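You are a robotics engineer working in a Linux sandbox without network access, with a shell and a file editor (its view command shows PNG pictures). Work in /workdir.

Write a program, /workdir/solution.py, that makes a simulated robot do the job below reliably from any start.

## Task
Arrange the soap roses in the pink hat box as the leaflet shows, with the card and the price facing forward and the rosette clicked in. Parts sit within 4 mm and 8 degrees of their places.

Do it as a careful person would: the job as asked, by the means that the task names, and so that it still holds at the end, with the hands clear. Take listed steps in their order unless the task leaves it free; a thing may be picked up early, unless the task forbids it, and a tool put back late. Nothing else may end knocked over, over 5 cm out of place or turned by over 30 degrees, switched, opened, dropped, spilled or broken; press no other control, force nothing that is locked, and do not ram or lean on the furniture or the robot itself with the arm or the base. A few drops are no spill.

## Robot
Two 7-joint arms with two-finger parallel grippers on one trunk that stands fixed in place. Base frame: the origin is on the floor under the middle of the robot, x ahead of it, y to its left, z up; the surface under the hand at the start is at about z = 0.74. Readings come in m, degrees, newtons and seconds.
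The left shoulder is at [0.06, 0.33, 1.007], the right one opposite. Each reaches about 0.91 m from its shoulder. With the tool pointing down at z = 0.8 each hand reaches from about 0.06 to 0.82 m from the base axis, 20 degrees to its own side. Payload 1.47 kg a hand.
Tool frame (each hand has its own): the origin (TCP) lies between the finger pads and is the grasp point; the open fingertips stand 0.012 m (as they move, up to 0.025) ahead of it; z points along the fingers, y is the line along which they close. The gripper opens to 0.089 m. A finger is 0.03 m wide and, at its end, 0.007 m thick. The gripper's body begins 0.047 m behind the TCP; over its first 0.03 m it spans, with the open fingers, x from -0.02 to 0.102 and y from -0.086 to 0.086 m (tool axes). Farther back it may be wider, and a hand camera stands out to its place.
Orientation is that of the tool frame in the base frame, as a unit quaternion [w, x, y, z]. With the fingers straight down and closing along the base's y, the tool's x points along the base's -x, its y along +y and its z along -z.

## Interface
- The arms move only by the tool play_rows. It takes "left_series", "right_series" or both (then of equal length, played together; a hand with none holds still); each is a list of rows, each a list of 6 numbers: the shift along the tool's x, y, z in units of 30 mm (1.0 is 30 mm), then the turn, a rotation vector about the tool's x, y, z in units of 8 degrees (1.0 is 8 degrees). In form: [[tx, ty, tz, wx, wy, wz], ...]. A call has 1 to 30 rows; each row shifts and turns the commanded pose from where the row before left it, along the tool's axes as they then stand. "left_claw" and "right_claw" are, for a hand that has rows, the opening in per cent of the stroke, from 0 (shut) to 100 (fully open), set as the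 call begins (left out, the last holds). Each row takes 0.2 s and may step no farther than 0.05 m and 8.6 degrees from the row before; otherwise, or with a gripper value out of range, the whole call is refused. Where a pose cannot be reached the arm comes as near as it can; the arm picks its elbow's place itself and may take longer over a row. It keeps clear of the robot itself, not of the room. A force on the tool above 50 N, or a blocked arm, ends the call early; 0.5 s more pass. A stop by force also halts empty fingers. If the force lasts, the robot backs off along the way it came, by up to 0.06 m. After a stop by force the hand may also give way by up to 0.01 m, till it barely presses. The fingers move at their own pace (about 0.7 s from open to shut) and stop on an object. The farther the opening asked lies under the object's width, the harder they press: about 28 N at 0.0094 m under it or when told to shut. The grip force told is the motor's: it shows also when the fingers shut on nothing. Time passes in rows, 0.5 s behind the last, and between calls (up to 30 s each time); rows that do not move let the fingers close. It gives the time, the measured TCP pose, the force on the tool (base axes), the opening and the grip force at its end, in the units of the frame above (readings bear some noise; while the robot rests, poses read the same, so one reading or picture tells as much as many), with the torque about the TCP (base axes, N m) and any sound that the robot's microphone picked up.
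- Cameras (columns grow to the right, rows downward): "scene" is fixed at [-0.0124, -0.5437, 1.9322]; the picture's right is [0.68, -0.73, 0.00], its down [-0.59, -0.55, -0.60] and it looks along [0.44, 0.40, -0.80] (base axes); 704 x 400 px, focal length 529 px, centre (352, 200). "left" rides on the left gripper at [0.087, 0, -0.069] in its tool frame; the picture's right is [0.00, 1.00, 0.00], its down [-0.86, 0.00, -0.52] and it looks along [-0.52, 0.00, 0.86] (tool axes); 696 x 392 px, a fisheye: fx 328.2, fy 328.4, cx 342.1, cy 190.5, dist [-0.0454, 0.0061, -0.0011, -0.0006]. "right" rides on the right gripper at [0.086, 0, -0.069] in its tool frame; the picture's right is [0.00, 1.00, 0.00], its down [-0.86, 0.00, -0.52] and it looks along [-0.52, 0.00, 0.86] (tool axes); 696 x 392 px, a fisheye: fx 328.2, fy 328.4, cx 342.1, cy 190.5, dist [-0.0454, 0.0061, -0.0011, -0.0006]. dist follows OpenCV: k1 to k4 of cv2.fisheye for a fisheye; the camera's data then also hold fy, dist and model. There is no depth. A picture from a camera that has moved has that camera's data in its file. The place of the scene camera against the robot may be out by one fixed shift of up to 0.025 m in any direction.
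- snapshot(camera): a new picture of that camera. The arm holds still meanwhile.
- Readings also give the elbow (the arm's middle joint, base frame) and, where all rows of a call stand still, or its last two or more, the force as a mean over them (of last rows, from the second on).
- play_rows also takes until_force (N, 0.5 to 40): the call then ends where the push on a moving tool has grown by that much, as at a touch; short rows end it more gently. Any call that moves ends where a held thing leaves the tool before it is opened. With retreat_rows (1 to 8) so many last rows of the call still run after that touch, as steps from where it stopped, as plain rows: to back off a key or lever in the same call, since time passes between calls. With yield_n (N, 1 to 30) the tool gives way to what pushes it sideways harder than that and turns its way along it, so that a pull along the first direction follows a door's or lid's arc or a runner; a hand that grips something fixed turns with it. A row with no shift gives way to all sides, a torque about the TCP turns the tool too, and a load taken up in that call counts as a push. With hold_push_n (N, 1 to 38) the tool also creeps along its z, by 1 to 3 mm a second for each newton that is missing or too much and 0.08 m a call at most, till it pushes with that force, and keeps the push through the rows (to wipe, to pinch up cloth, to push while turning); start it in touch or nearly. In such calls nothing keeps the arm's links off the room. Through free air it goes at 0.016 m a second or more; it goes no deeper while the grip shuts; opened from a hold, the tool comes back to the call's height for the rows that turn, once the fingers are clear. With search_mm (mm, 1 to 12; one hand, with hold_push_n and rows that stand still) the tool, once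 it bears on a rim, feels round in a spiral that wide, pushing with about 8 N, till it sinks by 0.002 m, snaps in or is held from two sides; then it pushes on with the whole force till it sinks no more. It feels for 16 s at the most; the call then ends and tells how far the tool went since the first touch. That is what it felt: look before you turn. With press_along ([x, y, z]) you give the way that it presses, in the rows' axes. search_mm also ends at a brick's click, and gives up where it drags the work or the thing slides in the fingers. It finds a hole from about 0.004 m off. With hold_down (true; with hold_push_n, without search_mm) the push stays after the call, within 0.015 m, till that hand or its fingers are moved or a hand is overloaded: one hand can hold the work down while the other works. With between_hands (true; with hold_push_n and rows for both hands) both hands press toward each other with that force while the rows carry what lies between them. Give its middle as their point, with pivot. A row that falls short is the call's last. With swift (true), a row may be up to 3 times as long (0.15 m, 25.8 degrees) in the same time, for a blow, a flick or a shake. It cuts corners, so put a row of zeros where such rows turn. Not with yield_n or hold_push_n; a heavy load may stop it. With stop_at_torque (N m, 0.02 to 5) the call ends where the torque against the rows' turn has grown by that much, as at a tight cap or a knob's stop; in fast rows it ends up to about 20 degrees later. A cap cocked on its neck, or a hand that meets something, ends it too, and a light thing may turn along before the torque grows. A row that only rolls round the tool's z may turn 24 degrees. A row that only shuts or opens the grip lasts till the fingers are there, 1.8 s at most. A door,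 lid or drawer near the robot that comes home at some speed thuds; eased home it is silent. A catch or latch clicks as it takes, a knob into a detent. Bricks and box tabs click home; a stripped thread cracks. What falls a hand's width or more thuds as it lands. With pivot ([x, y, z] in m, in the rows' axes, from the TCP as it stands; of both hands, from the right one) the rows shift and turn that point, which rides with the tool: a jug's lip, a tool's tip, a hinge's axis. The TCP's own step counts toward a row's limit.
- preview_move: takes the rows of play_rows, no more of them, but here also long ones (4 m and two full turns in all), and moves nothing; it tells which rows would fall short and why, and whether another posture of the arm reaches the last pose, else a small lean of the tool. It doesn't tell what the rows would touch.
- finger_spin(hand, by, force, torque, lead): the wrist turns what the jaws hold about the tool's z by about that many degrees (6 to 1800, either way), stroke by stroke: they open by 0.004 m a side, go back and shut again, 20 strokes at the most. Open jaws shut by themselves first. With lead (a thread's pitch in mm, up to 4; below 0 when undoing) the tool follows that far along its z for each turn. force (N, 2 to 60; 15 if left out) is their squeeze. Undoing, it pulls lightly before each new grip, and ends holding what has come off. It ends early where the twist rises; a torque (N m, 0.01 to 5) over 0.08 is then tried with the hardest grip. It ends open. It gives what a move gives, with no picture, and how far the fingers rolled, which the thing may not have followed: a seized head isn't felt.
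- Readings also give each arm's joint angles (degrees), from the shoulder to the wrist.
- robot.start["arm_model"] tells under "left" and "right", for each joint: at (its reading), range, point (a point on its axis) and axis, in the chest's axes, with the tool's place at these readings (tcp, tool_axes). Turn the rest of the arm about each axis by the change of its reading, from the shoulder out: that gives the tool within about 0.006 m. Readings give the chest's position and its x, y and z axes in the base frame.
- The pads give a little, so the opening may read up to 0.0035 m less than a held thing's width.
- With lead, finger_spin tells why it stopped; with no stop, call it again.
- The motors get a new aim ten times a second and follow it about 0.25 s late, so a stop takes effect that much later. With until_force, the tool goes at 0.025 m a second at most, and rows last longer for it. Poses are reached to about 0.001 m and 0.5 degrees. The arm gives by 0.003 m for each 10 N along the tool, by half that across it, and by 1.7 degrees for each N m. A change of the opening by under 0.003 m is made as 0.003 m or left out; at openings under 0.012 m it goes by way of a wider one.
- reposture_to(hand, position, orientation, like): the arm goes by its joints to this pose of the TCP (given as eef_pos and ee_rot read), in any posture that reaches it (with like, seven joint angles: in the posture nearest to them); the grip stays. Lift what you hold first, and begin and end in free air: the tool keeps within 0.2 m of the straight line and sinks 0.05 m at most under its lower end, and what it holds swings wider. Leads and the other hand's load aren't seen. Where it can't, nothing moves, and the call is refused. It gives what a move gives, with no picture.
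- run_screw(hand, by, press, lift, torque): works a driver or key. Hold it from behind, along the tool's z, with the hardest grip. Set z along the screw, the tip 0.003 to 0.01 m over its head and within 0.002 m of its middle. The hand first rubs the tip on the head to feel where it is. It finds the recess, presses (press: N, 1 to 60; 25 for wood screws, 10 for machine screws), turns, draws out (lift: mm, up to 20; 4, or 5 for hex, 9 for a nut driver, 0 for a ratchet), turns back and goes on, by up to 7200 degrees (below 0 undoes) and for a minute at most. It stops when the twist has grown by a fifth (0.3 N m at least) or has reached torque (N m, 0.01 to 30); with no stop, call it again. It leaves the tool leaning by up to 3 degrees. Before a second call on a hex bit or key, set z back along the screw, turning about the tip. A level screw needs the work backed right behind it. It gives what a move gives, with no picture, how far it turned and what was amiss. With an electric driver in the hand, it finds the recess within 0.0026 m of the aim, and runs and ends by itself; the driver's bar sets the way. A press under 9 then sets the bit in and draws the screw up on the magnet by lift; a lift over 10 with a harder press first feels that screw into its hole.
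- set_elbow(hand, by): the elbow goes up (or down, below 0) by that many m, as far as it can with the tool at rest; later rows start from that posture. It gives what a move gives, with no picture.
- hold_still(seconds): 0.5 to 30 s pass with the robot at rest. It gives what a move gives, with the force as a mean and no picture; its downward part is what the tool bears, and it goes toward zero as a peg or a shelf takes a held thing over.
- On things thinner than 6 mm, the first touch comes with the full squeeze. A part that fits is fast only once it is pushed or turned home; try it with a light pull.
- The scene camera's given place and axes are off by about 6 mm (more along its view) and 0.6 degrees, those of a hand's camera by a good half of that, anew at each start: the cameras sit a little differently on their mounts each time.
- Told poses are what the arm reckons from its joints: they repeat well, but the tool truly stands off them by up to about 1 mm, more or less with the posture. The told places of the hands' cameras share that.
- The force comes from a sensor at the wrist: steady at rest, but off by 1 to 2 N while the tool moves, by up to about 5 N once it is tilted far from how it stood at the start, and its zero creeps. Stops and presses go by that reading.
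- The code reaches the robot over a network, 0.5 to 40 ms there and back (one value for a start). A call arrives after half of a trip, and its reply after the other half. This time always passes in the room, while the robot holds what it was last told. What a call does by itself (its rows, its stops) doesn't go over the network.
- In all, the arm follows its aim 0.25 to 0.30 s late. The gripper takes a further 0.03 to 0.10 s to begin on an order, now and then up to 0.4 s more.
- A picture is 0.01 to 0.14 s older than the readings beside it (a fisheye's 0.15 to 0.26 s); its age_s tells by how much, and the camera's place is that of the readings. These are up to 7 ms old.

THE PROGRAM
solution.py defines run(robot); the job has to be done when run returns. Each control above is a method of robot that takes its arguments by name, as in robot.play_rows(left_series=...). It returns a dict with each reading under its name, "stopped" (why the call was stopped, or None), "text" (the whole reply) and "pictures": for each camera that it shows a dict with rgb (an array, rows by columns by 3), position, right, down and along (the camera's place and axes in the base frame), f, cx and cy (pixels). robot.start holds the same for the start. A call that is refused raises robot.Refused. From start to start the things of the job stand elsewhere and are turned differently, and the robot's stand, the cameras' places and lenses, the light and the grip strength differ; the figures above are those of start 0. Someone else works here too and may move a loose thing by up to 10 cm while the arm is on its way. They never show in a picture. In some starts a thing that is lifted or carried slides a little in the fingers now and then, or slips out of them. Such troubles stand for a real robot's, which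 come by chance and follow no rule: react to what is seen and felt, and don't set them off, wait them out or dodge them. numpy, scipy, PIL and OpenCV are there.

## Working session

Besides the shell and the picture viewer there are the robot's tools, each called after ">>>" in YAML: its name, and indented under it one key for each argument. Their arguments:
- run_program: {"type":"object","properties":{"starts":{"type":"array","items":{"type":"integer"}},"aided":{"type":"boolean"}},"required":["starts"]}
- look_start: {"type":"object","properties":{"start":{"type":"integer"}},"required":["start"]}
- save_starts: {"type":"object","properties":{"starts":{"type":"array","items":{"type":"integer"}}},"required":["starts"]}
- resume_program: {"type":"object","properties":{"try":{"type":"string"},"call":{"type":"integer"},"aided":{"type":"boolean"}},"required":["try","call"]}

Start 0 reads:
t: 0.0
left_eef_pos: [0.3948, 0.3117, 1.0659]
left_ee_rot: [-0.001, -0.001, 1.0, 0.0]
left_wrist_force: [0.0, 0.0, 0.0]
left_moment: [0.0, 0.0, 0.0]
left_grip_width: 0.0887
left_grasp_force: 0.0
left_joint angles: [73.4, -48.8, -45.7, 124.6, -32.6, 93.4, -142.7]
left_elbow: [0.04, 0.5291, 1.2281]
right_eef_pos: [0.4412, -0.1394, 1.0192]
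right_ee_rot: [0.0, 0.0, 1.0, 0.0]
right_wrist_force: [0.0, 0.0, 0.0]
right_moment: [0.0, 0.0, 0.0]
right_grip_width: 0.0887
right_grasp_force: 0.1
right_joint angles: [81.2, -15.9, -49.1, 118.7, -12.6, 72.3, -142.9]
right_elbow: [0.0918, -0.3831, 1.2981]
chest position: [-0.0002, -0.0001, 1.0069]
chest axes: [[1.0, 0.0, 0.0], [0.0, 1.0, 0.0], [0.0, 0.0, 1.0]]
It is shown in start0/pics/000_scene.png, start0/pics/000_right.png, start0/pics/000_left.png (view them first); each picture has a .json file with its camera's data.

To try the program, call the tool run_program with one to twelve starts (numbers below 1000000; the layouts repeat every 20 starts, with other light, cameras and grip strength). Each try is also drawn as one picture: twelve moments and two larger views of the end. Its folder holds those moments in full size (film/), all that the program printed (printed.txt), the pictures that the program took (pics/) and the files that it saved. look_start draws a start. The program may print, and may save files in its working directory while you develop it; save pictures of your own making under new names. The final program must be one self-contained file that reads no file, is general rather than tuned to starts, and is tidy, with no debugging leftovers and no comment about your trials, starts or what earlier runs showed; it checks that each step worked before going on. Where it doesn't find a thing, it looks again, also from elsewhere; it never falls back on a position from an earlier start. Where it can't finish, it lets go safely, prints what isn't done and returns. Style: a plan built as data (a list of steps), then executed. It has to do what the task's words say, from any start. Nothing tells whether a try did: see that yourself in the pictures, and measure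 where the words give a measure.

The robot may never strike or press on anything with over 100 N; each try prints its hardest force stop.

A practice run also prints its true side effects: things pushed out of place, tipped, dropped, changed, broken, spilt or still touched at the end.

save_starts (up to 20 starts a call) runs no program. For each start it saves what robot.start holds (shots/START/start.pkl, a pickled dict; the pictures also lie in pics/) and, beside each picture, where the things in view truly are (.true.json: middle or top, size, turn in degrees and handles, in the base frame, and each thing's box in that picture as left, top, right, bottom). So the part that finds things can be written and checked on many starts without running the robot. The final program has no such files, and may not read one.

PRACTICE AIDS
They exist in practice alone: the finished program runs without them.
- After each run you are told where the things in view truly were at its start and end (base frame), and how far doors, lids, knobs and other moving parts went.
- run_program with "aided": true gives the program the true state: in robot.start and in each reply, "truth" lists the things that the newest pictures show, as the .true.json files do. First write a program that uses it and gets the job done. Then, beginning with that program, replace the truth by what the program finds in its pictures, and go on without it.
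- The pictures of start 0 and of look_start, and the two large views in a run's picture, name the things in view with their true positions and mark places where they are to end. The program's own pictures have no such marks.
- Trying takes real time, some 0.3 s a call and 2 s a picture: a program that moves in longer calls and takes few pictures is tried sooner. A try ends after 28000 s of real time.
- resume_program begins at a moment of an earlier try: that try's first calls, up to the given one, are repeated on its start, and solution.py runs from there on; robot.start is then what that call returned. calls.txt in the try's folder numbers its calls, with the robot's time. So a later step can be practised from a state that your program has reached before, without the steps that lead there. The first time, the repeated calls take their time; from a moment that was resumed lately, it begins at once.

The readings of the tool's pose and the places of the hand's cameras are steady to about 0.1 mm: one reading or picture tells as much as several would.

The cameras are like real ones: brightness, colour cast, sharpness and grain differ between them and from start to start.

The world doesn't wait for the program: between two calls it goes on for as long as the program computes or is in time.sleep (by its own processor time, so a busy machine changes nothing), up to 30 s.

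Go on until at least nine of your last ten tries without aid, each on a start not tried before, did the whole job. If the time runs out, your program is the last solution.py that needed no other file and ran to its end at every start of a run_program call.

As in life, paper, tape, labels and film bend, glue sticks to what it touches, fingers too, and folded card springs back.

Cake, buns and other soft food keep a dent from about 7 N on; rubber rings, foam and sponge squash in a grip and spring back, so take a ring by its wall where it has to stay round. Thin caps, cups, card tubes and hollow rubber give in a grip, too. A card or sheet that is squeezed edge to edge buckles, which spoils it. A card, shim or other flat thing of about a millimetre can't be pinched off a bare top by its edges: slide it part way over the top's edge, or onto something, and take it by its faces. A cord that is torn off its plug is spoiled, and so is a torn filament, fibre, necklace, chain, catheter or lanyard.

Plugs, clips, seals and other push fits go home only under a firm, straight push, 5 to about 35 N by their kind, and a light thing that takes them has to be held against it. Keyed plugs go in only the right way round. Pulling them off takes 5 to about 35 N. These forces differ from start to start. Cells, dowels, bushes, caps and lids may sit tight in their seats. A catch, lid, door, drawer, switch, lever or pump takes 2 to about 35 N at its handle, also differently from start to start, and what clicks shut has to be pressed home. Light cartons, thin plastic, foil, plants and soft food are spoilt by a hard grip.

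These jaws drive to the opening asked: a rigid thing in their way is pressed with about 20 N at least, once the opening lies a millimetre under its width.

```bash
cd /workdir; ls -laR . | head -50; cat start0/pics/*.json
```

```text
.:
total 16
drwxr-xr-x  4 agent agent 4096 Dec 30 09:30 .
drwxr-xr-x 22 root  root  4096 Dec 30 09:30 ..
drwxr-xr-x  2 agent agent 4096 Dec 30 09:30 pics
drwxr-xr-x  3 agent agent 4096 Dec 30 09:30 start0

./pics:
total 8
drwxr-xr-x 2 agent agent 4096 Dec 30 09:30 .
drwxr-xr-x 4 agent agent 4096 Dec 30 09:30 ..

./start0:
total 12
drwxr-xr-x 3 agent agent 4096 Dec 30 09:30 .
drwxr-xr-x 4 agent agent 4096 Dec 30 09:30 ..
drwxr-xr-x 2 agent agent 4096 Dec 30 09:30 pics

./start0/pics:
total 1228
drwxr-xr-x 2 agent agent   4096 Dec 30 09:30 .
drwxr-xr-x 3 agent agent   4096 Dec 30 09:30 ..
-rw-r--r-- 1 agent agent    273 Jan  1  1970 000_left.json
-rw-r--r-- 1 agent agent 392021 Jan  1  1970 000_left.png
-rw-r--r-- 1 agent agent    276 Jan  1  1970 000_right.json
-rw-r--r-- 1 agent agent 435323 Jan  1  1970 000_right.png
-rw-r--r-- 1 agent agent    199 Jan  1  1970 000_scene.json
-rw-r--r-- 1 agent agent 402963 Jan  1  1970 000_scene.png
{"position": [0.3091, 0.3106, 1.1358], "right": [-0.0019, 1.0, -0.0008], "down": [0.8563, 0.002, 0.5165], "along": [0.5165, 0.0002, -0.8563], "f": 328.2, "cx": 342.1, "cy": 190.5, "fy": 328.4, "dist": [-0.0454, 0.0061, -0.0011, -0.0006], "model": "fisheye", "age_s": 0.215}{"position": [0.3549, -0.1401, 1.0885], "right": [-0.0013, 1.0, -0.0012], "down": [0.8559, 0.0017, 0.5173], "along": [0.5173, -0.0004, -0.8559], "f": 328.2, "cx": 342.1, "cy": 190.5, "fy": 328.4, "dist": [-0.0454, 0.0061, -0.0011, -0.0006], "model": "fisheye", "age_s": 0.213}{"position": [-0.0124, -0.5437, 1.9322], "right": [0.6789, -0.7342,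 0.0], "down": [-0.5894, -0.545, -0.5962], "along": [0.4378, 0.4048, -0.8028], "f": 529.1, "cx": 352.0, "cy": 200.0, "age_s": 0.059}
```

View /workdir/start0/pics/000_scene.png

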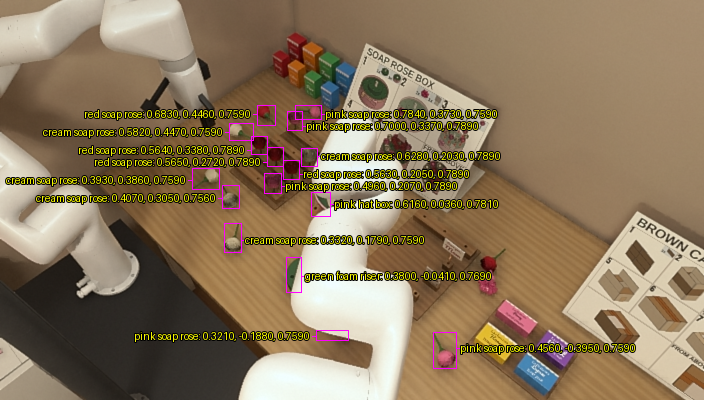

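View /workdir/start0/pics/000_right.png

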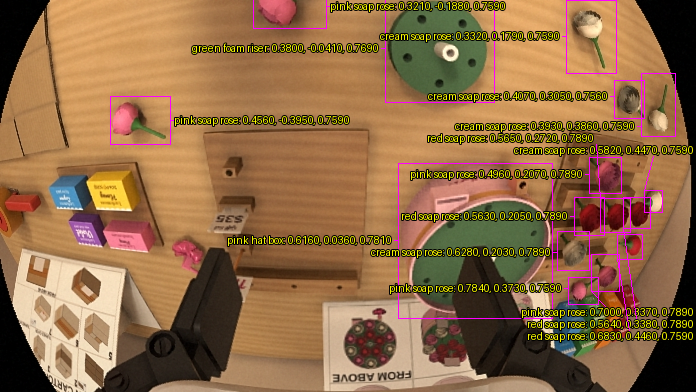

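View /workdir/start0/pics/000_left.png

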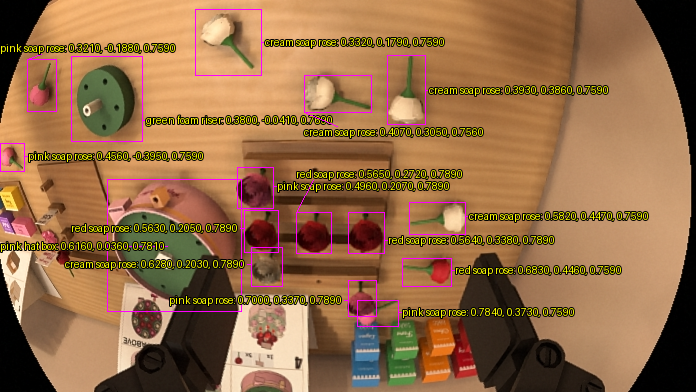

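>>> save_starts:
  starts: [0,1,2,3,4,5,6,7,8,9,10,11,12,13,14,15,16,17,18,19]

```text
shots/0: start.pkl, pics/000_scene.true.json, pics/000_right.true.json, pics/000_left.true.json
shots/1: start.pkl, pics/000_scene.true.json, pics/000_right.true.json, pics/000_left.true.json
shots/2: start.pkl, pics/000_scene.true.json, pics/000_right.true.json, pics/000_left.true.json
shots/3: start.pkl, pics/000_scene.true.json, pics/000_right.true.json, pics/000_left.true.json
shots/4: start.pkl, pics/000_scene.true.json, pics/000_right.true.json, pics/000_left.true.json
shots/5: start.pkl, pics/000_scene.true.json, pics/000_right.true.json, pics/000_left.true.json
shots/6: start.pkl, pics/000_scene.true.json, pics/000_right.true.json, pics/000_left.true.json
shots/7: start.pkl, pics/000_scene.true.json, pics/000_right.true.json, pics/000_left.true.json
shots/8: start.pkl, pics/000_scene.true.json, pics/000_right.true.json, pics/000_left.true.json
shots/9: start.pkl, pics/000_scene.true.json, pics/000_right.true.json, pics/000_left.true.json
shots/10: start.pkl, pics/000_scene.true.json, pics/000_right.true.json, pics/000_left.true.json
shots/11: start.pkl, pics/000_scene.true.json, pics/000_right.true.json, pics/000_left.true.json
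shots/12: start.pkl, pics/000_scene.true.json, pics/000_right.true.json, pics/000_left.true.json
shots/13: start.pkl, pics/000_scene.true.json, pics/000_right.true.json, pics/000_left.true.json
shots/14: start.pkl, pics/000_scene.true.json, pics/000_right.true.json, pics/000_left.true.json
shots/15: start.pkl, pics/000_scene.true.json, pics/000_right.true.json, pics/000_left.true.json
shots/16: start.pkl, pics/000_scene.true.json, pics/000_right.true.json, pics/000_left.true.json
shots/17: start.pkl, pics/000_scene.true.json, pics/000_right.true.json, pics/000_left.true.json
shots/18: start.pkl, pics/000_scene.true.json, pics/000_right.true.json, pics/000_left.true.json
shots/19: start.pkl, pics/000_scene.true.json, pics/000_right.true.json, pics/000_left.true.json
```

>>> look_start:
  start: 1

```text
t: 0.0
left_eef_pos: [0.4449, 0.3064, 1.0077]
left_ee_rot: [0.0, 0.0, 1.0, 0.001]
left_wrist_force: [0.0, 0.0, 0.0]
left_moment: [0.0, 0.0, 0.0]
left_grip_width: 0.0889
left_grasp_force: 0.0
left_joint angles: [54.6, -25.4, -43.6, 127.4, -18.2, 72.4, -160.4]
left_elbow: [0.0359, 0.425, 1.2879]
right_eef_pos: [0.385, -0.0725, 1.0924]
right_ee_rot: [0.0, 0.0, 1.0, 0.0]
right_wrist_force: [0.0, 0.0, 0.0]
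right_moment: [0.0, 0.0, 0.0]
right_grip_width: 0.0889
right_grasp_force: 0.1
right_joint angles: [40.5, -12.2, -1.9, 109.3, -0.4, 82.9, -141.2]
right_elbow: [0.0529, -0.338, 1.3039]
chest position: [-0.0001, -0.0001, 1.007]
chest axes: [[1.0, 0.0004, 0.0], [-0.0004, 1.0, 0.0], [0.0, 0.0, 1.0]]
pictures: runs/002_start1/pics/000_scene.png, runs/002_start1/pics/000_right.png, runs/002_start1/pics/000_left.png
```

```bash
cd /workdir; ls -R shots/0 runs; cat shots/0/pics/*.true.json; python3 -c "
import pickle
d=pickle.load(open('shots/0/start.pkl','rb'))
for k,v in d.items():
    if k!='pictures': print(k, v)
for k,v in d['pictures'].items(): print(k, {a:(b if a!='rgb' else b.shape) for a,b in v.items()})
"; nproc; free -g; python3 -V; pip list 2>/dev/null
```

```text
runs:
002_start1

runs/002_start1:
pics

runs/002_start1/pics:
000_left.json
000_left.png
000_right.json
000_right.png
000_scene.json
000_scene.png

shots/0:
pics
start.pkl

shots/0/pics:
000_left.json
000_left.png
000_left.true.json
000_right.json
000_right.png
000_right.true.json
000_scene.json
000_scene.png
000_scene.true.json
{"time_s": 0.0, "things": [{"name": "pink hat box", "centre": [0.616, 0.036, 0.781], "size": [0.197, 0.211, 0.082], "yaw": -81.0, "tilt": 0, "foot_top_z": [0.74, 0.822], "box": [107, 179, 241, 311]}, {"name": "green foam riser", "centre": [0.38, -0.041, 0.769], "size": [0.103, 0.104, 0.058], "yaw": 19.0, "tilt": 0, "foot_top_z": [0.74, 0.798], "box": [71, 56, 142, 141]}, {"name": "pink soap rose", "centre": [0.456, -0.395, 0.759], "size": [0.04, 0.039, 0.082], "yaw": -27.0, "tilt": 90, "foot_top_z": [0.74, 0.779], "box": [0, 143, 24, 171]}, {"name": "cream soap rose", "centre": [0.332, 0.179, 0.759], "size": [0.04, 0.039, 0.082], "yaw": -52.0, "tilt": 90, "foot_top_z": [0.74, 0.779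], "box": [195, 9, 261, 75]}, {"name": "pink soap rose", "centre": [0.784, 0.373, 0.759], "size": [0.04, 0.039, 0.082], "yaw": 36.0, "tilt": 90, "foot_top_z": [0.74, 0.779], "box": [357, 300, 398, 326]}, {"name": "cream soap rose", "centre": [0.393, 0.386, 0.759], "size": [0.04, 0.039, 0.082], "yaw": 89.0, "tilt": 90, "foot_top_z": [0.74, 0.779], "box": [387, 55, 425, 124]}, {"name": "pink soap rose", "centre": [0.496, 0.207, 0.789], "size": [0.04, 0.039, 0.082], "yaw": -91.0, "tilt": 2, "foot_top_z": [0.747, 0.831], "box": [237, 167, 273, 208]}, {"name": "cream soap rose", "centre": [0.582, 0.447, 0.759], "size": [0.04, 0.039, 0.082], "yaw": -171.0, "tilt": 90, "foot_top_z": [0.74, 0.779], "box": [409, 202, 465, 234]}, {"name": "pink soap rose", "centre": [0.7, 0.337, 0.789], "size": [0.04, 0.039, 0.082], "yaw": -91.0, "tilt": 3, "foot_top_z": [0.747, 0.831], "box": [348, 280, 376, 316]}, {"name": "cream soap rose", "centre": [0.628, 0.203, 0.789], "size": [0.04, 0.039, 0.082], "yaw": -91.0, "tilt": 2, "foot_top_z": [0.747, 0.831], "box": [251, 247, 282, 286]}, {"name": "pink soap rose", "centre": [0.321, -0.188, 0.759], "size": [0.04, 0.039, 0.082], "yaw": 44.0, "tilt": 90, "foot_top_z": [0.74, 0.779], "box": [27, 59, 56, 111]}, {"name": "cream soap rose", "centre": [0.407, 0.305, 0.756], "size": [0.04, 0.039, 0.082], "yaw": 159.0, "tilt": 82, "foot_top_z": [0.726, 0.785], "box": [304, 75, 371, 112]}, {"name": "red soap rose", "centre": [0.565, 0.272, 0.789], "size": [0.04, 0.039, 0.082], "yaw": -91.0, "tilt": 2, "foot_top_z": [0.747, 0.831], "box": [296, 212, 331, 253]}, {"name": "red soap rose", "centre": [0.564, 0.338, 0.789], "size": [0.04, 0.039, 0.082], "yaw": -91.0, "tilt": 2, "foot_top_z": [0.747, 0.831], "box": [348, 212, 384, 253]}, {"name": "red soap rose",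 "centre": [0.563, 0.205, 0.789], "size": [0.04, 0.039, 0.082], "yaw": -91.0, "tilt": 2, "foot_top_z": [0.747, 0.831], "box": [244, 210, 278, 252]}, {"name": "red soap rose", "centre": [0.683, 0.446, 0.759], "size": [0.04, 0.039, 0.082], "yaw": 169.0, "tilt": 90, "foot_top_z": [0.74, 0.779], "box": [402, 258, 451, 286]}]}{"time_s": 0.0, "things": [{"name": "pink hat box", "centre": [0.616, 0.036, 0.781], "size": [0.197, 0.211, 0.082], "yaw": -81.0, "tilt": 0, "foot_top_z": [0.74, 0.822], "box": [398, 163, 552, 318]}, {"name": "green foam riser", "centre": [0.38, -0.041, 0.769], "size": [0.103, 0.104, 0.058], "yaw": 19.0, "tilt": 0, "foot_top_z": [0.74, 0.798], "box": [385, -4, 494, 102]}, {"name": "pink soap rose", "centre": [0.456, -0.395, 0.759], "size": [0.04, 0.039, 0.082], "yaw": -27.0, "tilt": 90, "foot_top_z": [0.74, 0.779], "box": [110, 96, 170, 144]}, {"name": "cream soap rose", "centre": [0.332, 0.179, 0.759], "size": [0.04, 0.039, 0.082], "yaw": -52.0, "tilt": 90, "foot_top_z": [0.74, 0.779], "box": [566, 0, 616, 73]}, {"name": "pink soap rose", "centre": [0.784, 0.373, 0.759], "size": [0.04, 0.039, 0.082], "yaw": 36.0, "tilt": 90, "foot_top_z": [0.74, 0.779], "box": [568, 277, 598, 304]}, {"name": "cream soap rose", "centre": [0.393, 0.386, 0.759], "size": [0.04, 0.039, 0.082], "yaw": 89.0, "tilt": 90, "foot_top_z": [0.74, 0.779], "box": [641, 73, 675, 136]}, {"name": "pink soap rose", "centre": [0.496, 0.207, 0.789], "size": [0.04, 0.039, 0.082], "yaw": -91.0, "tilt": 2, "foot_top_z": [0.747, 0.831], "box": [589, 157, 621, 193]}, {"name": "cream soap rose", "centre": [0.582, 0.447, 0.759], "size": [0.04, 0.039, 0.082], "yaw": -171.0, "tilt": 90, "foot_top_z": [0.74, 0.779], "box": [644, 190, 662, 212]}, {"name": "pink soap rose", "centre": [0.7, 0.337, 0.789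], "size": [0.04, 0.039, 0.082], "yaw": -91.0, "tilt": 3, "foot_top_z": [0.747, 0.831], "box": [591, 254, 619, 291]}, {"name": "cream soap rose", "centre": [0.628, 0.203, 0.789], "size": [0.04, 0.039, 0.082], "yaw": -91.0, "tilt": 2, "foot_top_z": [0.747, 0.831], "box": [557, 231, 589, 270]}, {"name": "pink soap rose", "centre": [0.321, -0.188, 0.759], "size": [0.04, 0.039, 0.082], "yaw": 44.0, "tilt": 90, "foot_top_z": [0.74, 0.779], "box": [253, -37, 326, 28]}, {"name": "cream soap rose", "centre": [0.407, 0.305, 0.756], "size": [0.04, 0.039, 0.082], "yaw": 159.0, "tilt": 82, "foot_top_z": [0.726, 0.785], "box": [614, 80, 644, 118]}, {"name": "red soap rose", "centre": [0.565, 0.272, 0.789], "size": [0.04, 0.039, 0.082], "yaw": -91.0, "tilt": 2, "foot_top_z": [0.747, 0.831], "box": [600, 198, 630, 232]}, {"name": "red soap rose", "centre": [0.564, 0.338, 0.789], "size": [0.04, 0.039, 0.082], "yaw": -91.0, "tilt": 2, "foot_top_z": [0.747, 0.831], "box": [623, 197, 650, 228]}, {"name": "red soap rose", "centre": [0.563, 0.205, 0.789], "size": [0.04, 0.039, 0.082], "yaw": -91.0, "tilt": 2, "foot_top_z": [0.747, 0.831], "box": [574, 197, 604, 235]}, {"name": "red soap rose", "centre": [0.683, 0.446, 0.759], "size": [0.04, 0.039, 0.082], "yaw": 169.0, "tilt": 90, "foot_top_z": [0.74, 0.779], "box": [617, 234, 642, 259]}]}{"time_s": 0.0, "things": [{"name": "pink hat box", "centre": [0.616, 0.036, 0.781], "size": [0.197, 0.211, 0.082], "yaw": -81.0, "tilt": 0, "foot_top_z": [0.74, 0.822], "box": [311, 192, 330, 216]}, {"name": "green foam riser", "centre": [0.38, -0.041, 0.769], "size": [0.103, 0.104, 0.058], "yaw": 19.0, "tilt": 0, "foot_top_z": [0.74, 0.798], "box": [286, 257, 301, 292]}, {"name": "pink soap rose", "centre": [0.456, -0.395, 0.759], "size": [0.04, 0.039, 0.082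], "yaw": -27.0, "tilt": 90, "foot_top_z": [0.74, 0.779], "box": [433, 332, 456, 368]}, {"name": "cream soap rose", "centre": [0.332, 0.179, 0.759], "size": [0.04, 0.039, 0.082], "yaw": -52.0, "tilt": 90, "foot_top_z": [0.74, 0.779], "box": [224, 223, 241, 252]}, {"name": "pink soap rose", "centre": [0.784, 0.373, 0.759], "size": [0.04, 0.039, 0.082], "yaw": 36.0, "tilt": 90, "foot_top_z": [0.74, 0.779], "box": [295, 105, 321, 119]}, {"name": "cream soap rose", "centre": [0.393, 0.386, 0.759], "size": [0.04, 0.039, 0.082], "yaw": 89.0, "tilt": 90, "foot_top_z": [0.74, 0.779], "box": [192, 168, 219, 189]}, {"name": "pink soap rose", "centre": [0.496, 0.207, 0.789], "size": [0.04, 0.039, 0.082], "yaw": -91.0, "tilt": 2, "foot_top_z": [0.747, 0.831], "box": [264, 173, 281, 193]}, {"name": "cream soap rose", "centre": [0.582, 0.447, 0.759], "size": [0.04, 0.039, 0.082], "yaw": -171.0, "tilt": 90, "foot_top_z": [0.74, 0.779], "box": [229, 123, 253, 140]}, {"name": "pink soap rose", "centre": [0.7, 0.337, 0.789], "size": [0.04, 0.039, 0.082], "yaw": -91.0, "tilt": 3, "foot_top_z": [0.747, 0.831], "box": [287, 111, 302, 130]}, {"name": "cream soap rose", "centre": [0.628, 0.203, 0.789], "size": [0.04, 0.039, 0.082], "yaw": -91.0, "tilt": 2, "foot_top_z": [0.747, 0.831], "box": [301, 148, 317, 166]}, {"name": "pink soap rose", "centre": [0.321, -0.188, 0.759], "size": [0.04, 0.039, 0.082], "yaw": 44.0, "tilt": 90, "foot_top_z": [0.74, 0.779], "box": [316, 330, 348, 340]}, {"name": "cream soap rose", "centre": [0.407, 0.305, 0.756], "size": [0.04, 0.039, 0.082], "yaw": 159.0, "tilt": 82, "foot_top_z": [0.726, 0.785], "box": [222, 185, 239, 208]}, {"name": "red soap rose", "centre": [0.565, 0.272, 0.789], "size": [0.04, 0.039, 0.082], "yaw": -91.0, "tilt": 2, "foot_top_z": [0.747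, 0.831], "box": [267, 147, 283, 166]}, {"name": "red soap rose", "centre": [0.564, 0.338, 0.789], "size": [0.04, 0.039, 0.082], "yaw": -91.0, "tilt": 2, "foot_top_z": [0.747, 0.831], "box": [251, 136, 267, 154]}, {"name": "red soap rose", "centre": [0.563, 0.205, 0.789], "size": [0.04, 0.039, 0.082], "yaw": -91.0, "tilt": 2, "foot_top_z": [0.747, 0.831], "box": [283, 160, 299, 179]}, {"name": "red soap rose", "centre": [0.683, 0.446, 0.759], "size": [0.04, 0.039, 0.082], "yaw": 169.0, "tilt": 90, "foot_top_z": [0.74, 0.779], "box": [257, 105, 275, 125]}]}stopped None
text t: 0.0
left_eef_pos: [0.3948, 0.3117, 1.0659]
left_ee_rot: [-0.001, -0.001, 1.0, 0.0]
left_wrist_force: [0.0, 0.0, 0.0]
left_moment: [0.0, 0.0, 0.0]
left_grip_width: 0.0887
left_grasp_force: 0.0
left_joint angles: [73.4, -48.8, -45.7, 124.6, -32.6, 93.4, -142.7]
left_elbow: [0.04, 0.5291, 1.2281]
right_eef_pos: [0.4412, -0.1394, 1.0192]
right_ee_rot: [0.0, 0.0, 1.0, 0.0]
right_wrist_force: [0.0, 0.0, 0.0]
right_moment: [0.0, 0.0, 0.0]
right_grip_width: 0.0887
right_grasp_force: 0.1
right_joint angles: [81.2, -15.9, -49.1, 118.7, -12.6, 72.3, -142.9]
right_elbow: [0.0918, -0.3831, 1.2981]
chest position: [-0.0002, -0.0001, 1.0069]
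chest axes: [[1.0, 0.0, 0.0], [0.0, 1.0, 0.0], [0.0, 0.0, 1.0]]
t 0.0
left_eef_pos [0.3948, 0.3117, 1.0659]
left_ee_rot [-0.001, -0.001, 1.0, 0.0]
left_wrist_force [0.0, 0.0, 0.0]
left_moment [0.0, 0.0, 0.0]
left_grip_width 0.0887
left_grasp_force 0.0
left_joint angles [73.4, -48.8, -45.7, 124.6, -32.6, 93.4, -142.7]
left_elbow [0.04, 0.5291, 1.2281]
right_eef_pos [0.4412, -0.1394, 1.0192]
right_ee_rot [0.0, 0.0, 1.0, 0.0]
right_wrist_force [0.0, 0.0, 0.0]
right_moment [0.0, 0.0, 0.0]
right_grip_width 0.0887
right_grasp_force 0.1
right_joint angles [81.2, -15.9, -49.1, 118.7, -12.6, 72.3, -142.9]
right_elbow [0.0918, -0.3831, 1.2981]
chest position [-0.0002, -0.0001, 1.0069]
chest axes [[1.0, 0.0, 0.0], [0.0, 1.0, 0.0], [0.0, 0.0, 1.0]]
arm_model {'left': {'at': [73.4, -48.78, -45.73, 124.56, -32.61, 93.4, -142.75], 'range': [[-175.0, 175.0], [-116.0, 118.0], [-175.0, 175.0], [-3.0, 181.0], [-175.0, 175.0], [-95.0, 178.0], [-175.0, 175.0]], 'point': [[0.06, 0.33, 0.0], [0.06, 0.33, 0.0], [-0.003, 0.5412, 0.1931], [0.04, 0.5288, 0.2206], [0.3345, 0.3577, 0.3059], [0.3345, 0.3577, 0.3059], [0.395, 0.3117, 0.2088]], 'axis': [[0.0, 0.0, -1.0], [0.9583, 0.2857, 0.0], [0.2149, -0.7208, -0.6589], [0.5342, 0.6516, -0.5386], [-0.7952, 0.6035, -0.0586], [0.6046, 0.7965, -0.0008], [0.001, 0.0002, 1.0]], 'slides': [False, False, False, False, False, False, False], 'tcp': [0.3948, 0.3117, 0.059], 'tool_axes': [[-1.0, -0.001, 0.001], [-0.001, 1.0, -0.0002], [-0.001, -0.0002, -1.0]]}, 'right': {'at': [81.23, -15.93, -49.07, 118.71, -12.6, 72.3, -142.85], 'range': [[-175.0, 175.0], [-116.0, 118.0], [-175.0, 175.0], [-3.0, 181.0], [-175.0, 175.0], [-95.0, 178.0], [-175.0, 175.0]], 'point': [[0.06, -0.33, 0.0], [0.06, -0.33, 0.0], [0.0477, -0.4095, 0.2817], [0.092, -0.3829, 0.2912], [0.3806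, -0.1853, 0.259], [0.3806, -0.1853, 0.259], [0.4411, -0.1395, 0.162]], 'axis': [[0.0, 0.0, 1.0], [-0.9883, 0.1524, 0.0], [-0.0418, -0.2713, 0.9616], [-0.5367, 0.8179, 0.2074], [0.7592, 0.5753, -0.3042], [-0.6041, 0.7969, -0.0004], [0.0001, -0.0004, -1.0]], 'slides': [False, False, False, False, False, False, False], 'tcp': [0.4411, -0.1395, 0.0122], 'tool_axes': [[-1.0, -0.0003, -0.0001], [-0.0003, 1.0, -0.0004], [0.0001, -0.0004, -1.0]]}}
scene {'position': array([-0.0124, -0.5437,  1.9322]), 'right': array([ 0.6789, -0.7342,  0.    ]), 'down': array([-0.5894, -0.545 , -0.5962]), 'along': array([ 0.4378,  0.4048, -0.8028]), 'f': 529.1, 'cx': 352.0, 'cy': 200.0, 'age_s': 0.059, 'rgb': (400, 704, 3)}
right {'position': array([ 0.3549, -0.1401,  1.0885]), 'right': array([-0.0013,  1.    , -0.0012]), 'down': array([0.8559, 0.0017, 0.5173]), 'along': array([ 5.173e-01, -4.000e-04, -8.559e-01]), 'f': 328.2, 'cx': 342.1, 'cy': 190.5, 'fy': 328.4, 'dist': array([-0.0454,  0.0061, -0.0011, -0.0006]), 'model': 'fisheye', 'age_s': 0.213, 'rgb': (392, 696, 3)}
left {'position': array([0.3091, 0.3106, 1.1358]), 'right': array([-1.9e-03,  1.0e+00, -8.0e-04]), 'down': array([0.8563, 0.002 , 0.5165]), 'along': array([ 5.165e-01,  2.000e-04, -8.563e-01]), 'f': 328.2, 'cx': 342.1, 'cy': 190.5, 'fy': 328.4, 'dist': array([-0.0454,  0.0061, -0.0011, -0.0006]), 'model': 'fisheye', 'age_s': 0.215, 'rgb': (392, 696, 3)}
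2
               total        used        free      shared  buff/cache   available
Mem:               3           0           3           0           0           3
Swap:              0           0           0
Python 3.13.15
```

View /workdir/runs/002_start1/pics/000_scene.png

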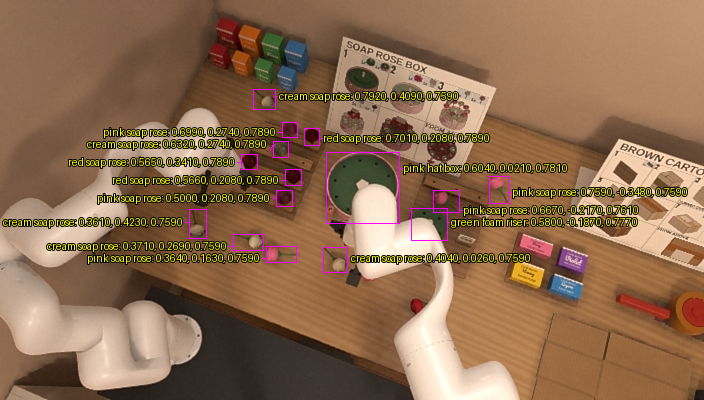

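View /workdir/runs/002_start1/pics/000_right.png

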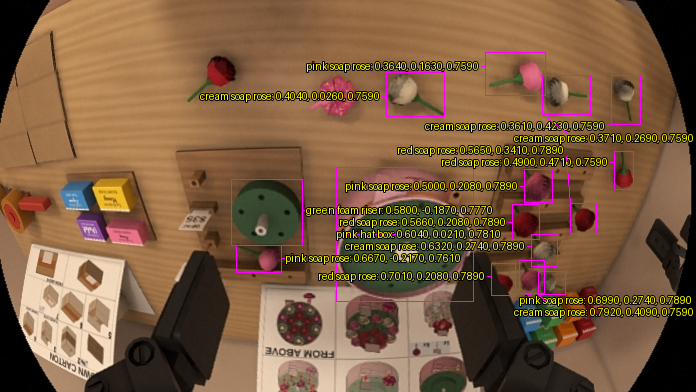

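```bash
cd /workdir; mkdir -p v; cat > mont.py <<'E'
import sys,cv2,numpy as np
def mont(files,out,cols=2,scale=1):
    ims=[cv2.imread(f) if isinstance(f,str) else f for f in files]
    ims=[cv2.resize(i,None,fx=scale,fy=scale,interpolation=cv2.INTER_CUBIC) for i in ims]
    h=max(i.shape[0] for i in ims); w=max(i.shape[1] for i in ims)
    rows=(len(ims)+cols-1)//cols
    M=np.zeros((rows*h,cols*w,3),np.uint8)
    for k,i in enumerate(ims):
        r,c=divmod(k,cols); M[r*h:r*h+i.shape[0],c*w:c*w+i.shape[1]]=i
    cv2.imwrite(out,M)
if __name__=='__main__':
    mont(sys.argv[4:],sys.argv[1],int(sys.argv[2]),float(sys.argv[3]))
E
python3 mont.py v/a.png 3 1 shots/{0,1,2,3,4,5,6,7,8}/pics/000_scene.png
python3 mont.py v/b.png 1 2.4 shots/1/pics/000_scene.png
python3 -c "
import cv2,scipy,numpy,PIL;print(cv2.__version__,scipy.__version__,numpy.__version__,PIL.__version__)"
python3 - <<'E'
import json
for s in range(20):
    th={}
    for c in ['scene','left','right']:
        for t in json.load(open(f'/workdir/shots/{s}/pics/000_{c}.true.json'))['things']:
            th[(t['name'],tuple(t['centre']))]=t
    from collections import Counter
    print(s,Counter(k[0] for k in th), [(t['centre'],t['yaw']) for k,t in th.items() if 'rose' not in k[0]])
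E
```

```text
4.12.0 1.16.1 2.3.5 12.3.0
0 Counter({'pink soap rose': 5, 'cream soap rose': 5, 'red soap rose': 4, 'pink hat box': 1, 'green foam riser': 1}) [([0.616, 0.036, 0.781], -81.0), ([0.38, -0.041, 0.769], 19.0)]
1 Counter({'pink soap rose': 5, 'cream soap rose': 5, 'red soap rose': 4, 'pink hat box': 1, 'green foam riser': 1}) [([0.604, 0.021, 0.781], -100.0), ([0.58, -0.187, 0.777], -90.0)]
2 Counter({'pink soap rose': 5, 'cream soap rose': 5, 'red soap rose': 4, 'pink hat box': 1, 'green foam riser': 1}) [([0.603, -0.021, 0.781], -87.0), ([0.319, -0.169, 0.769], 101.0)]
3 Counter({'pink soap rose': 5, 'cream soap rose': 5, 'red soap rose': 4, 'pink hat box': 1, 'green foam riser': 1}) [([0.63, 0.039, 0.781], -79.0), ([0.568, -0.173, 0.777], -90.0)]
4 Counter({'pink soap rose': 5, 'cream soap rose': 5, 'red soap rose': 4, 'pink hat box': 1, 'green foam riser': 1}) [([0.581, 0.042, 0.781], -86.0), ([0.393, -0.289, 0.769], -125.0)]
5 Counter({'pink soap rose': 5, 'cream soap rose': 5, 'red soap rose': 4, 'pink hat box': 1, 'green foam riser': 1}) [([0.574, -0.02, 0.781], -91.0), ([0.624, -0.232, 0.777], 5.0)]
6 Counter({'pink soap rose': 5, 'cream soap rose': 5, 'red soap rose': 4, 'pink hat box': 1, 'green foam riser': 1}) [([0.406, -0.007, 0.781], 78.0), ([0.399, -0.374, 0.769], -166.0)]
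7 Counter({'pink soap rose': 5, 'cream soap rose': 5, 'red soap rose': 4, 'pink hat box': 1, 'green foam riser': 1}) [([0.611, 0.045, 0.781], -89.0), ([0.436, -0.13, 0.777], -92.0)]
8 Counter({'pink soap rose': 5, 'cream soap rose': 5, 'red soap rose': 4, 'pink hat box': 1, 'green foam riser': 1}) [([0.602, 0.047, 0.781], -97.0), ([0.567, -0.157, 0.777], -90.0)]
9 Counter({'pink soap rose': 5, 'cream soap rose': 5, 'red soap rose': 4, 'pink hat box': 1, 'green foam riser': 1}) [([0.593, -0.02, 0.781], -85.0), ([0.449, -0.206, 0.776], -76.0)]
10 Counter({'pink soap rose': 5, 'cream soap rose': 5, 'red soap rose': 4, 'pink hat box': 1, 'green foam riser': 1}) [([0.615, 0.015, 0.781], -86.0), ([0.495, -0.175, 0.777], -10.0)]
11 Counter({'pink soap rose': 5, 'cream soap rose': 5, 'red soap rose': 4, 'pink hat box': 1, 'green foam riser': 1}) [([0.622, 0.045, 0.781], -93.0), ([0.416, 0.033, 0.769], 97.0)]
12 Counter({'pink soap rose': 5, 'cream soap rose': 5, 'red soap rose': 4, 'pink hat box': 1, 'green foam riser': 1}) [([0.612, 0.08, 0.781], 94.0), ([0.388, -0.256, 0.769], 78.0)]
13 Counter({'pink soap rose': 5, 'cream soap rose': 5, 'red soap rose': 4, 'pink hat box': 1, 'green foam riser': 1}) [([0.61, 0.021, 0.781], -99.0), ([0.568, -0.173, 0.777], -90.0)]
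14 Counter({'pink soap rose': 5, 'cream soap rose': 5, 'red soap rose': 4, 'pink hat box': 1, 'green foam riser': 1}) [([0.623, 0.018, 0.781], -93.0), ([0.498, -0.162, 0.777], -89.0)]
15 Counter({'pink soap rose': 5, 'cream soap rose': 5, 'red soap rose': 4, 'pink hat box': 1, 'green foam riser': 1}) [([0.599, 0.007, 0.781], 179.0), ([0.568, -0.173, 0.777], -90.0)]
16 Counter({'pink soap rose': 5, 'cream soap rose': 5, 'red soap rose': 4, 'pink hat box': 1, 'green foam riser': 1}) [([0.634, 0.012, 0.781], -91.0), ([0.585, -0.192, 0.777], -90.0)]
17 Counter({'pink soap rose': 5, 'cream soap rose': 5, 'red soap rose': 4, 'pink hat box': 1, 'green foam riser': 1}) [([0.625, 0.023, 0.781], -103.0), ([0.568, -0.213, 0.777], -95.0)]
18 Counter({'pink soap rose': 5, 'cream soap rose': 5, 'red soap rose': 4, 'pink hat box': 1, 'green foam riser': 1}) [([0.631, -0.038, 0.781], -97.0), ([0.438, -0.222, 0.774], 7.0)]
19 Counter({'pink soap rose': 5, 'cream soap rose': 5, 'red soap rose': 4, 'pink hat box': 1, 'green foam riser': 1}) [([0.618, 0.05, 0.781], -92.0), ([0.558, -0.158, 0.777], -94.0)]
```

View /workdir/v/a.png

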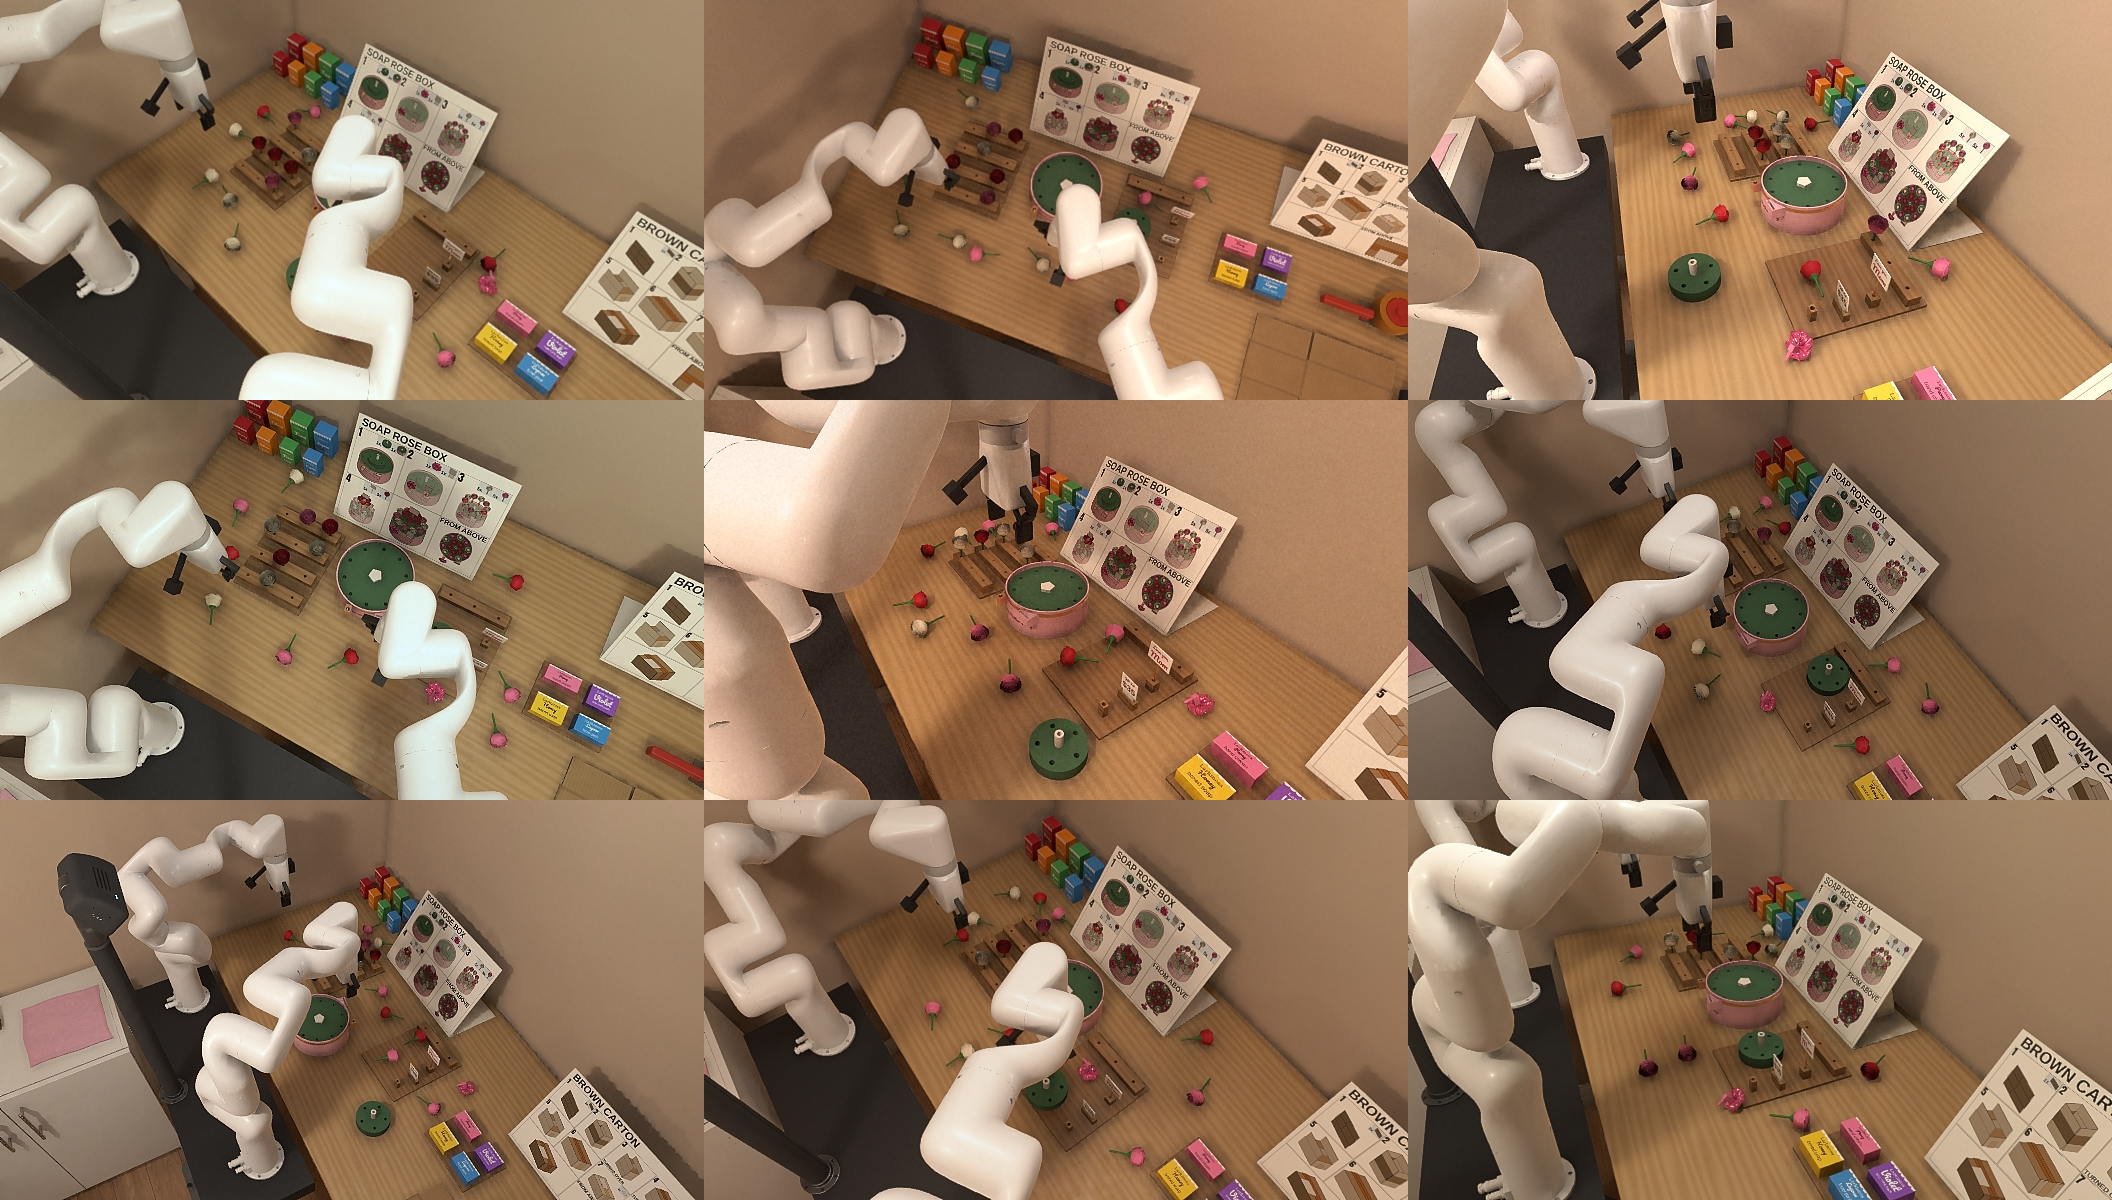

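View /workdir/v/b.png

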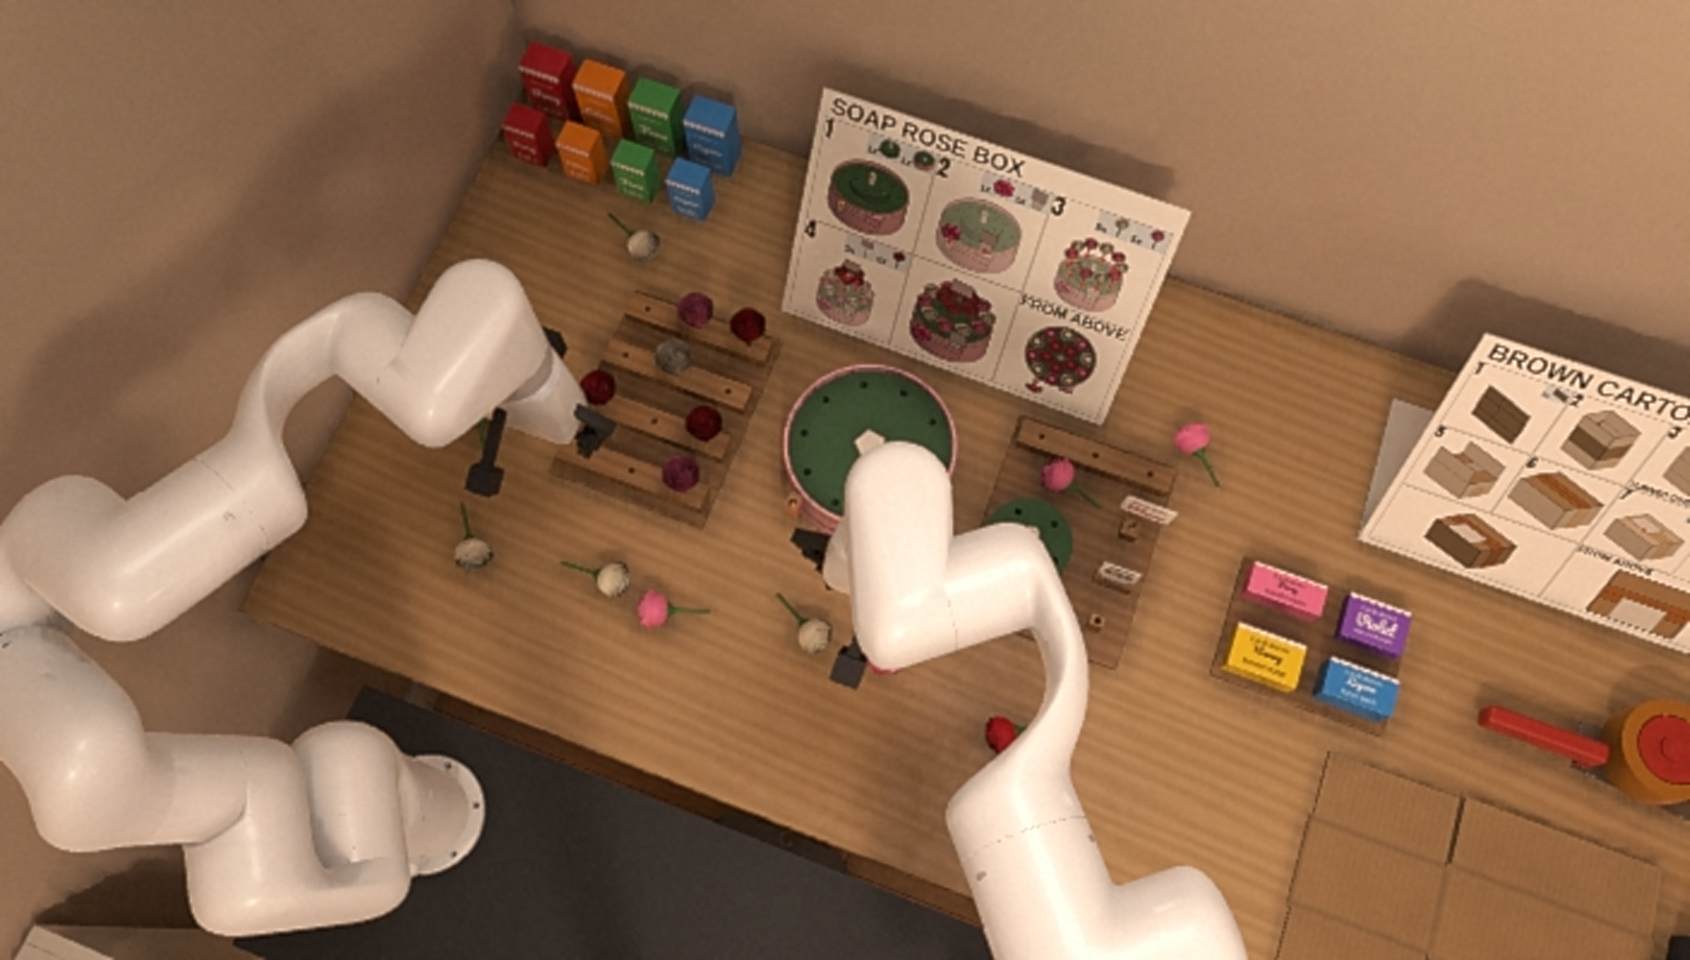

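```bash
cd /workdir; mkdir -p dev; cat > dev/base.py <<'E'
import numpy as np, cv2, pickle
from scipy.spatial.transform import Rotation as Rot
np.set_printoptions(precision=4,suppress=True,linewidth=200)
def unit(v):
    v=np.asarray(v,float); return v/np.linalg.norm(v)
def q2R(q): return Rot.from_quat([q[1],q[2],q[3],q[0]]).as_matrix()
def R2q(R):
    x,y,z,w=Rot.from_matrix(R).as_quat(); return [float(w),float(x),float(y),float(z)]
def rx(a): return Rot.from_euler('x',a,degrees=True).as_matrix()
def ry(a): return Rot.from_euler('y',a,degrees=True).as_matrix()
def rz(a): return Rot.from_euler('z',a,degrees=True).as_matrix()
DOWN=np.diag([-1.,1.,-1.])
CAMP=np.array([0.0865,0,-0.069])
class Bot:
    def __init__(s,robot):
        s.r=robot; s.last=robot.start; s.n=0
    def pose(s,h): return np.array(s.last[h+'_eef_pos']),q2R(s.last[h+'_ee_rot'])
    def rows(s,h,p,R,step=0.04,ang=7.5):
        p0,R0=s.pose(h); p=np.asarray(p,float)
        w=Rot.from_matrix(R0.T@R).as_rotvec()
        n=max(1,int(np.ceil(max(np.linalg.norm(p-p0)/step,np.degrees(np.linalg.norm(w))/ang))))
        out=[]
        for i in range(n):
            Ri=R0@Rot.from_rotvec(w*i/n).as_matrix()
            out.append([*(Ri.T@(p-p0)/n/0.03),*(np.degrees(w)/n/8)])
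        return [[float(x) for x in r] for r in out]
    def go(s,h,p,R=None,claw=None,step=0.04,**kw):
        if R is None: R=s.pose(h)[1]
        rows=s.rows(h,p,R,step)
        for i in range(0,len(rows),30):
            a={h+'_series':rows[i:i+30],**kw}
            if claw is not None: a[h+'_claw']=claw
            s.last=s.r.play_rows(**a)
            if s.last['stopped']: print('STOP',s.last['stopped']); break
        q,Q=s.pose(h)
        print(h,'err',(q-p)*1000,np.degrees(Rot.from_matrix(Q@R.T).as_rotvec()),s.last[h+'_joint angles'],s.last[h+'_wrist_force'],s.last[h+'_grip_width'])
        return s.last
    def snap(s,c,name=None):
        r=s.r.snapshot(camera=c); s.last={**s.last,**r}
        if name: pickle.dump(r,open(name+'.pkl','wb'))
        return r['pictures'][c]
    def look(s,h,target,dist,pitch,yaw=0,name=None):
        """pitch: camera's angle from straight down"""
        R=rz(yaw)@ry(-(pitch-31.1))@DOWN
        along=R@np.array([-0.517,0,0.856])
        s.go(h,np.asarray(target)-dist*along-R@CAMP,R)
        return s.snap(h,name)
E
cat > dev/e1.py <<'E'
def run(robot):
    b=Bot(robot)
    r=b.go('left',[0.4,0.4,1.05],DOWN)
    print(r['text']); print(r.keys(), r['pictures'].keys())
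    b.look('right',[0.82,0.03,0.86],0.32,50,name='l0')
    b.snap('scene','s0')
    for i,(y,z) in enumerate([(0.12,0.9),(0.03,0.9),(-0.06,0.9)]):
        b.look('right',[0.83,y,z],0.2,50,name='l%d'%(i+1))
E
cat dev/base.py dev/e1.py > solution.py
```

```text
(no output)
```

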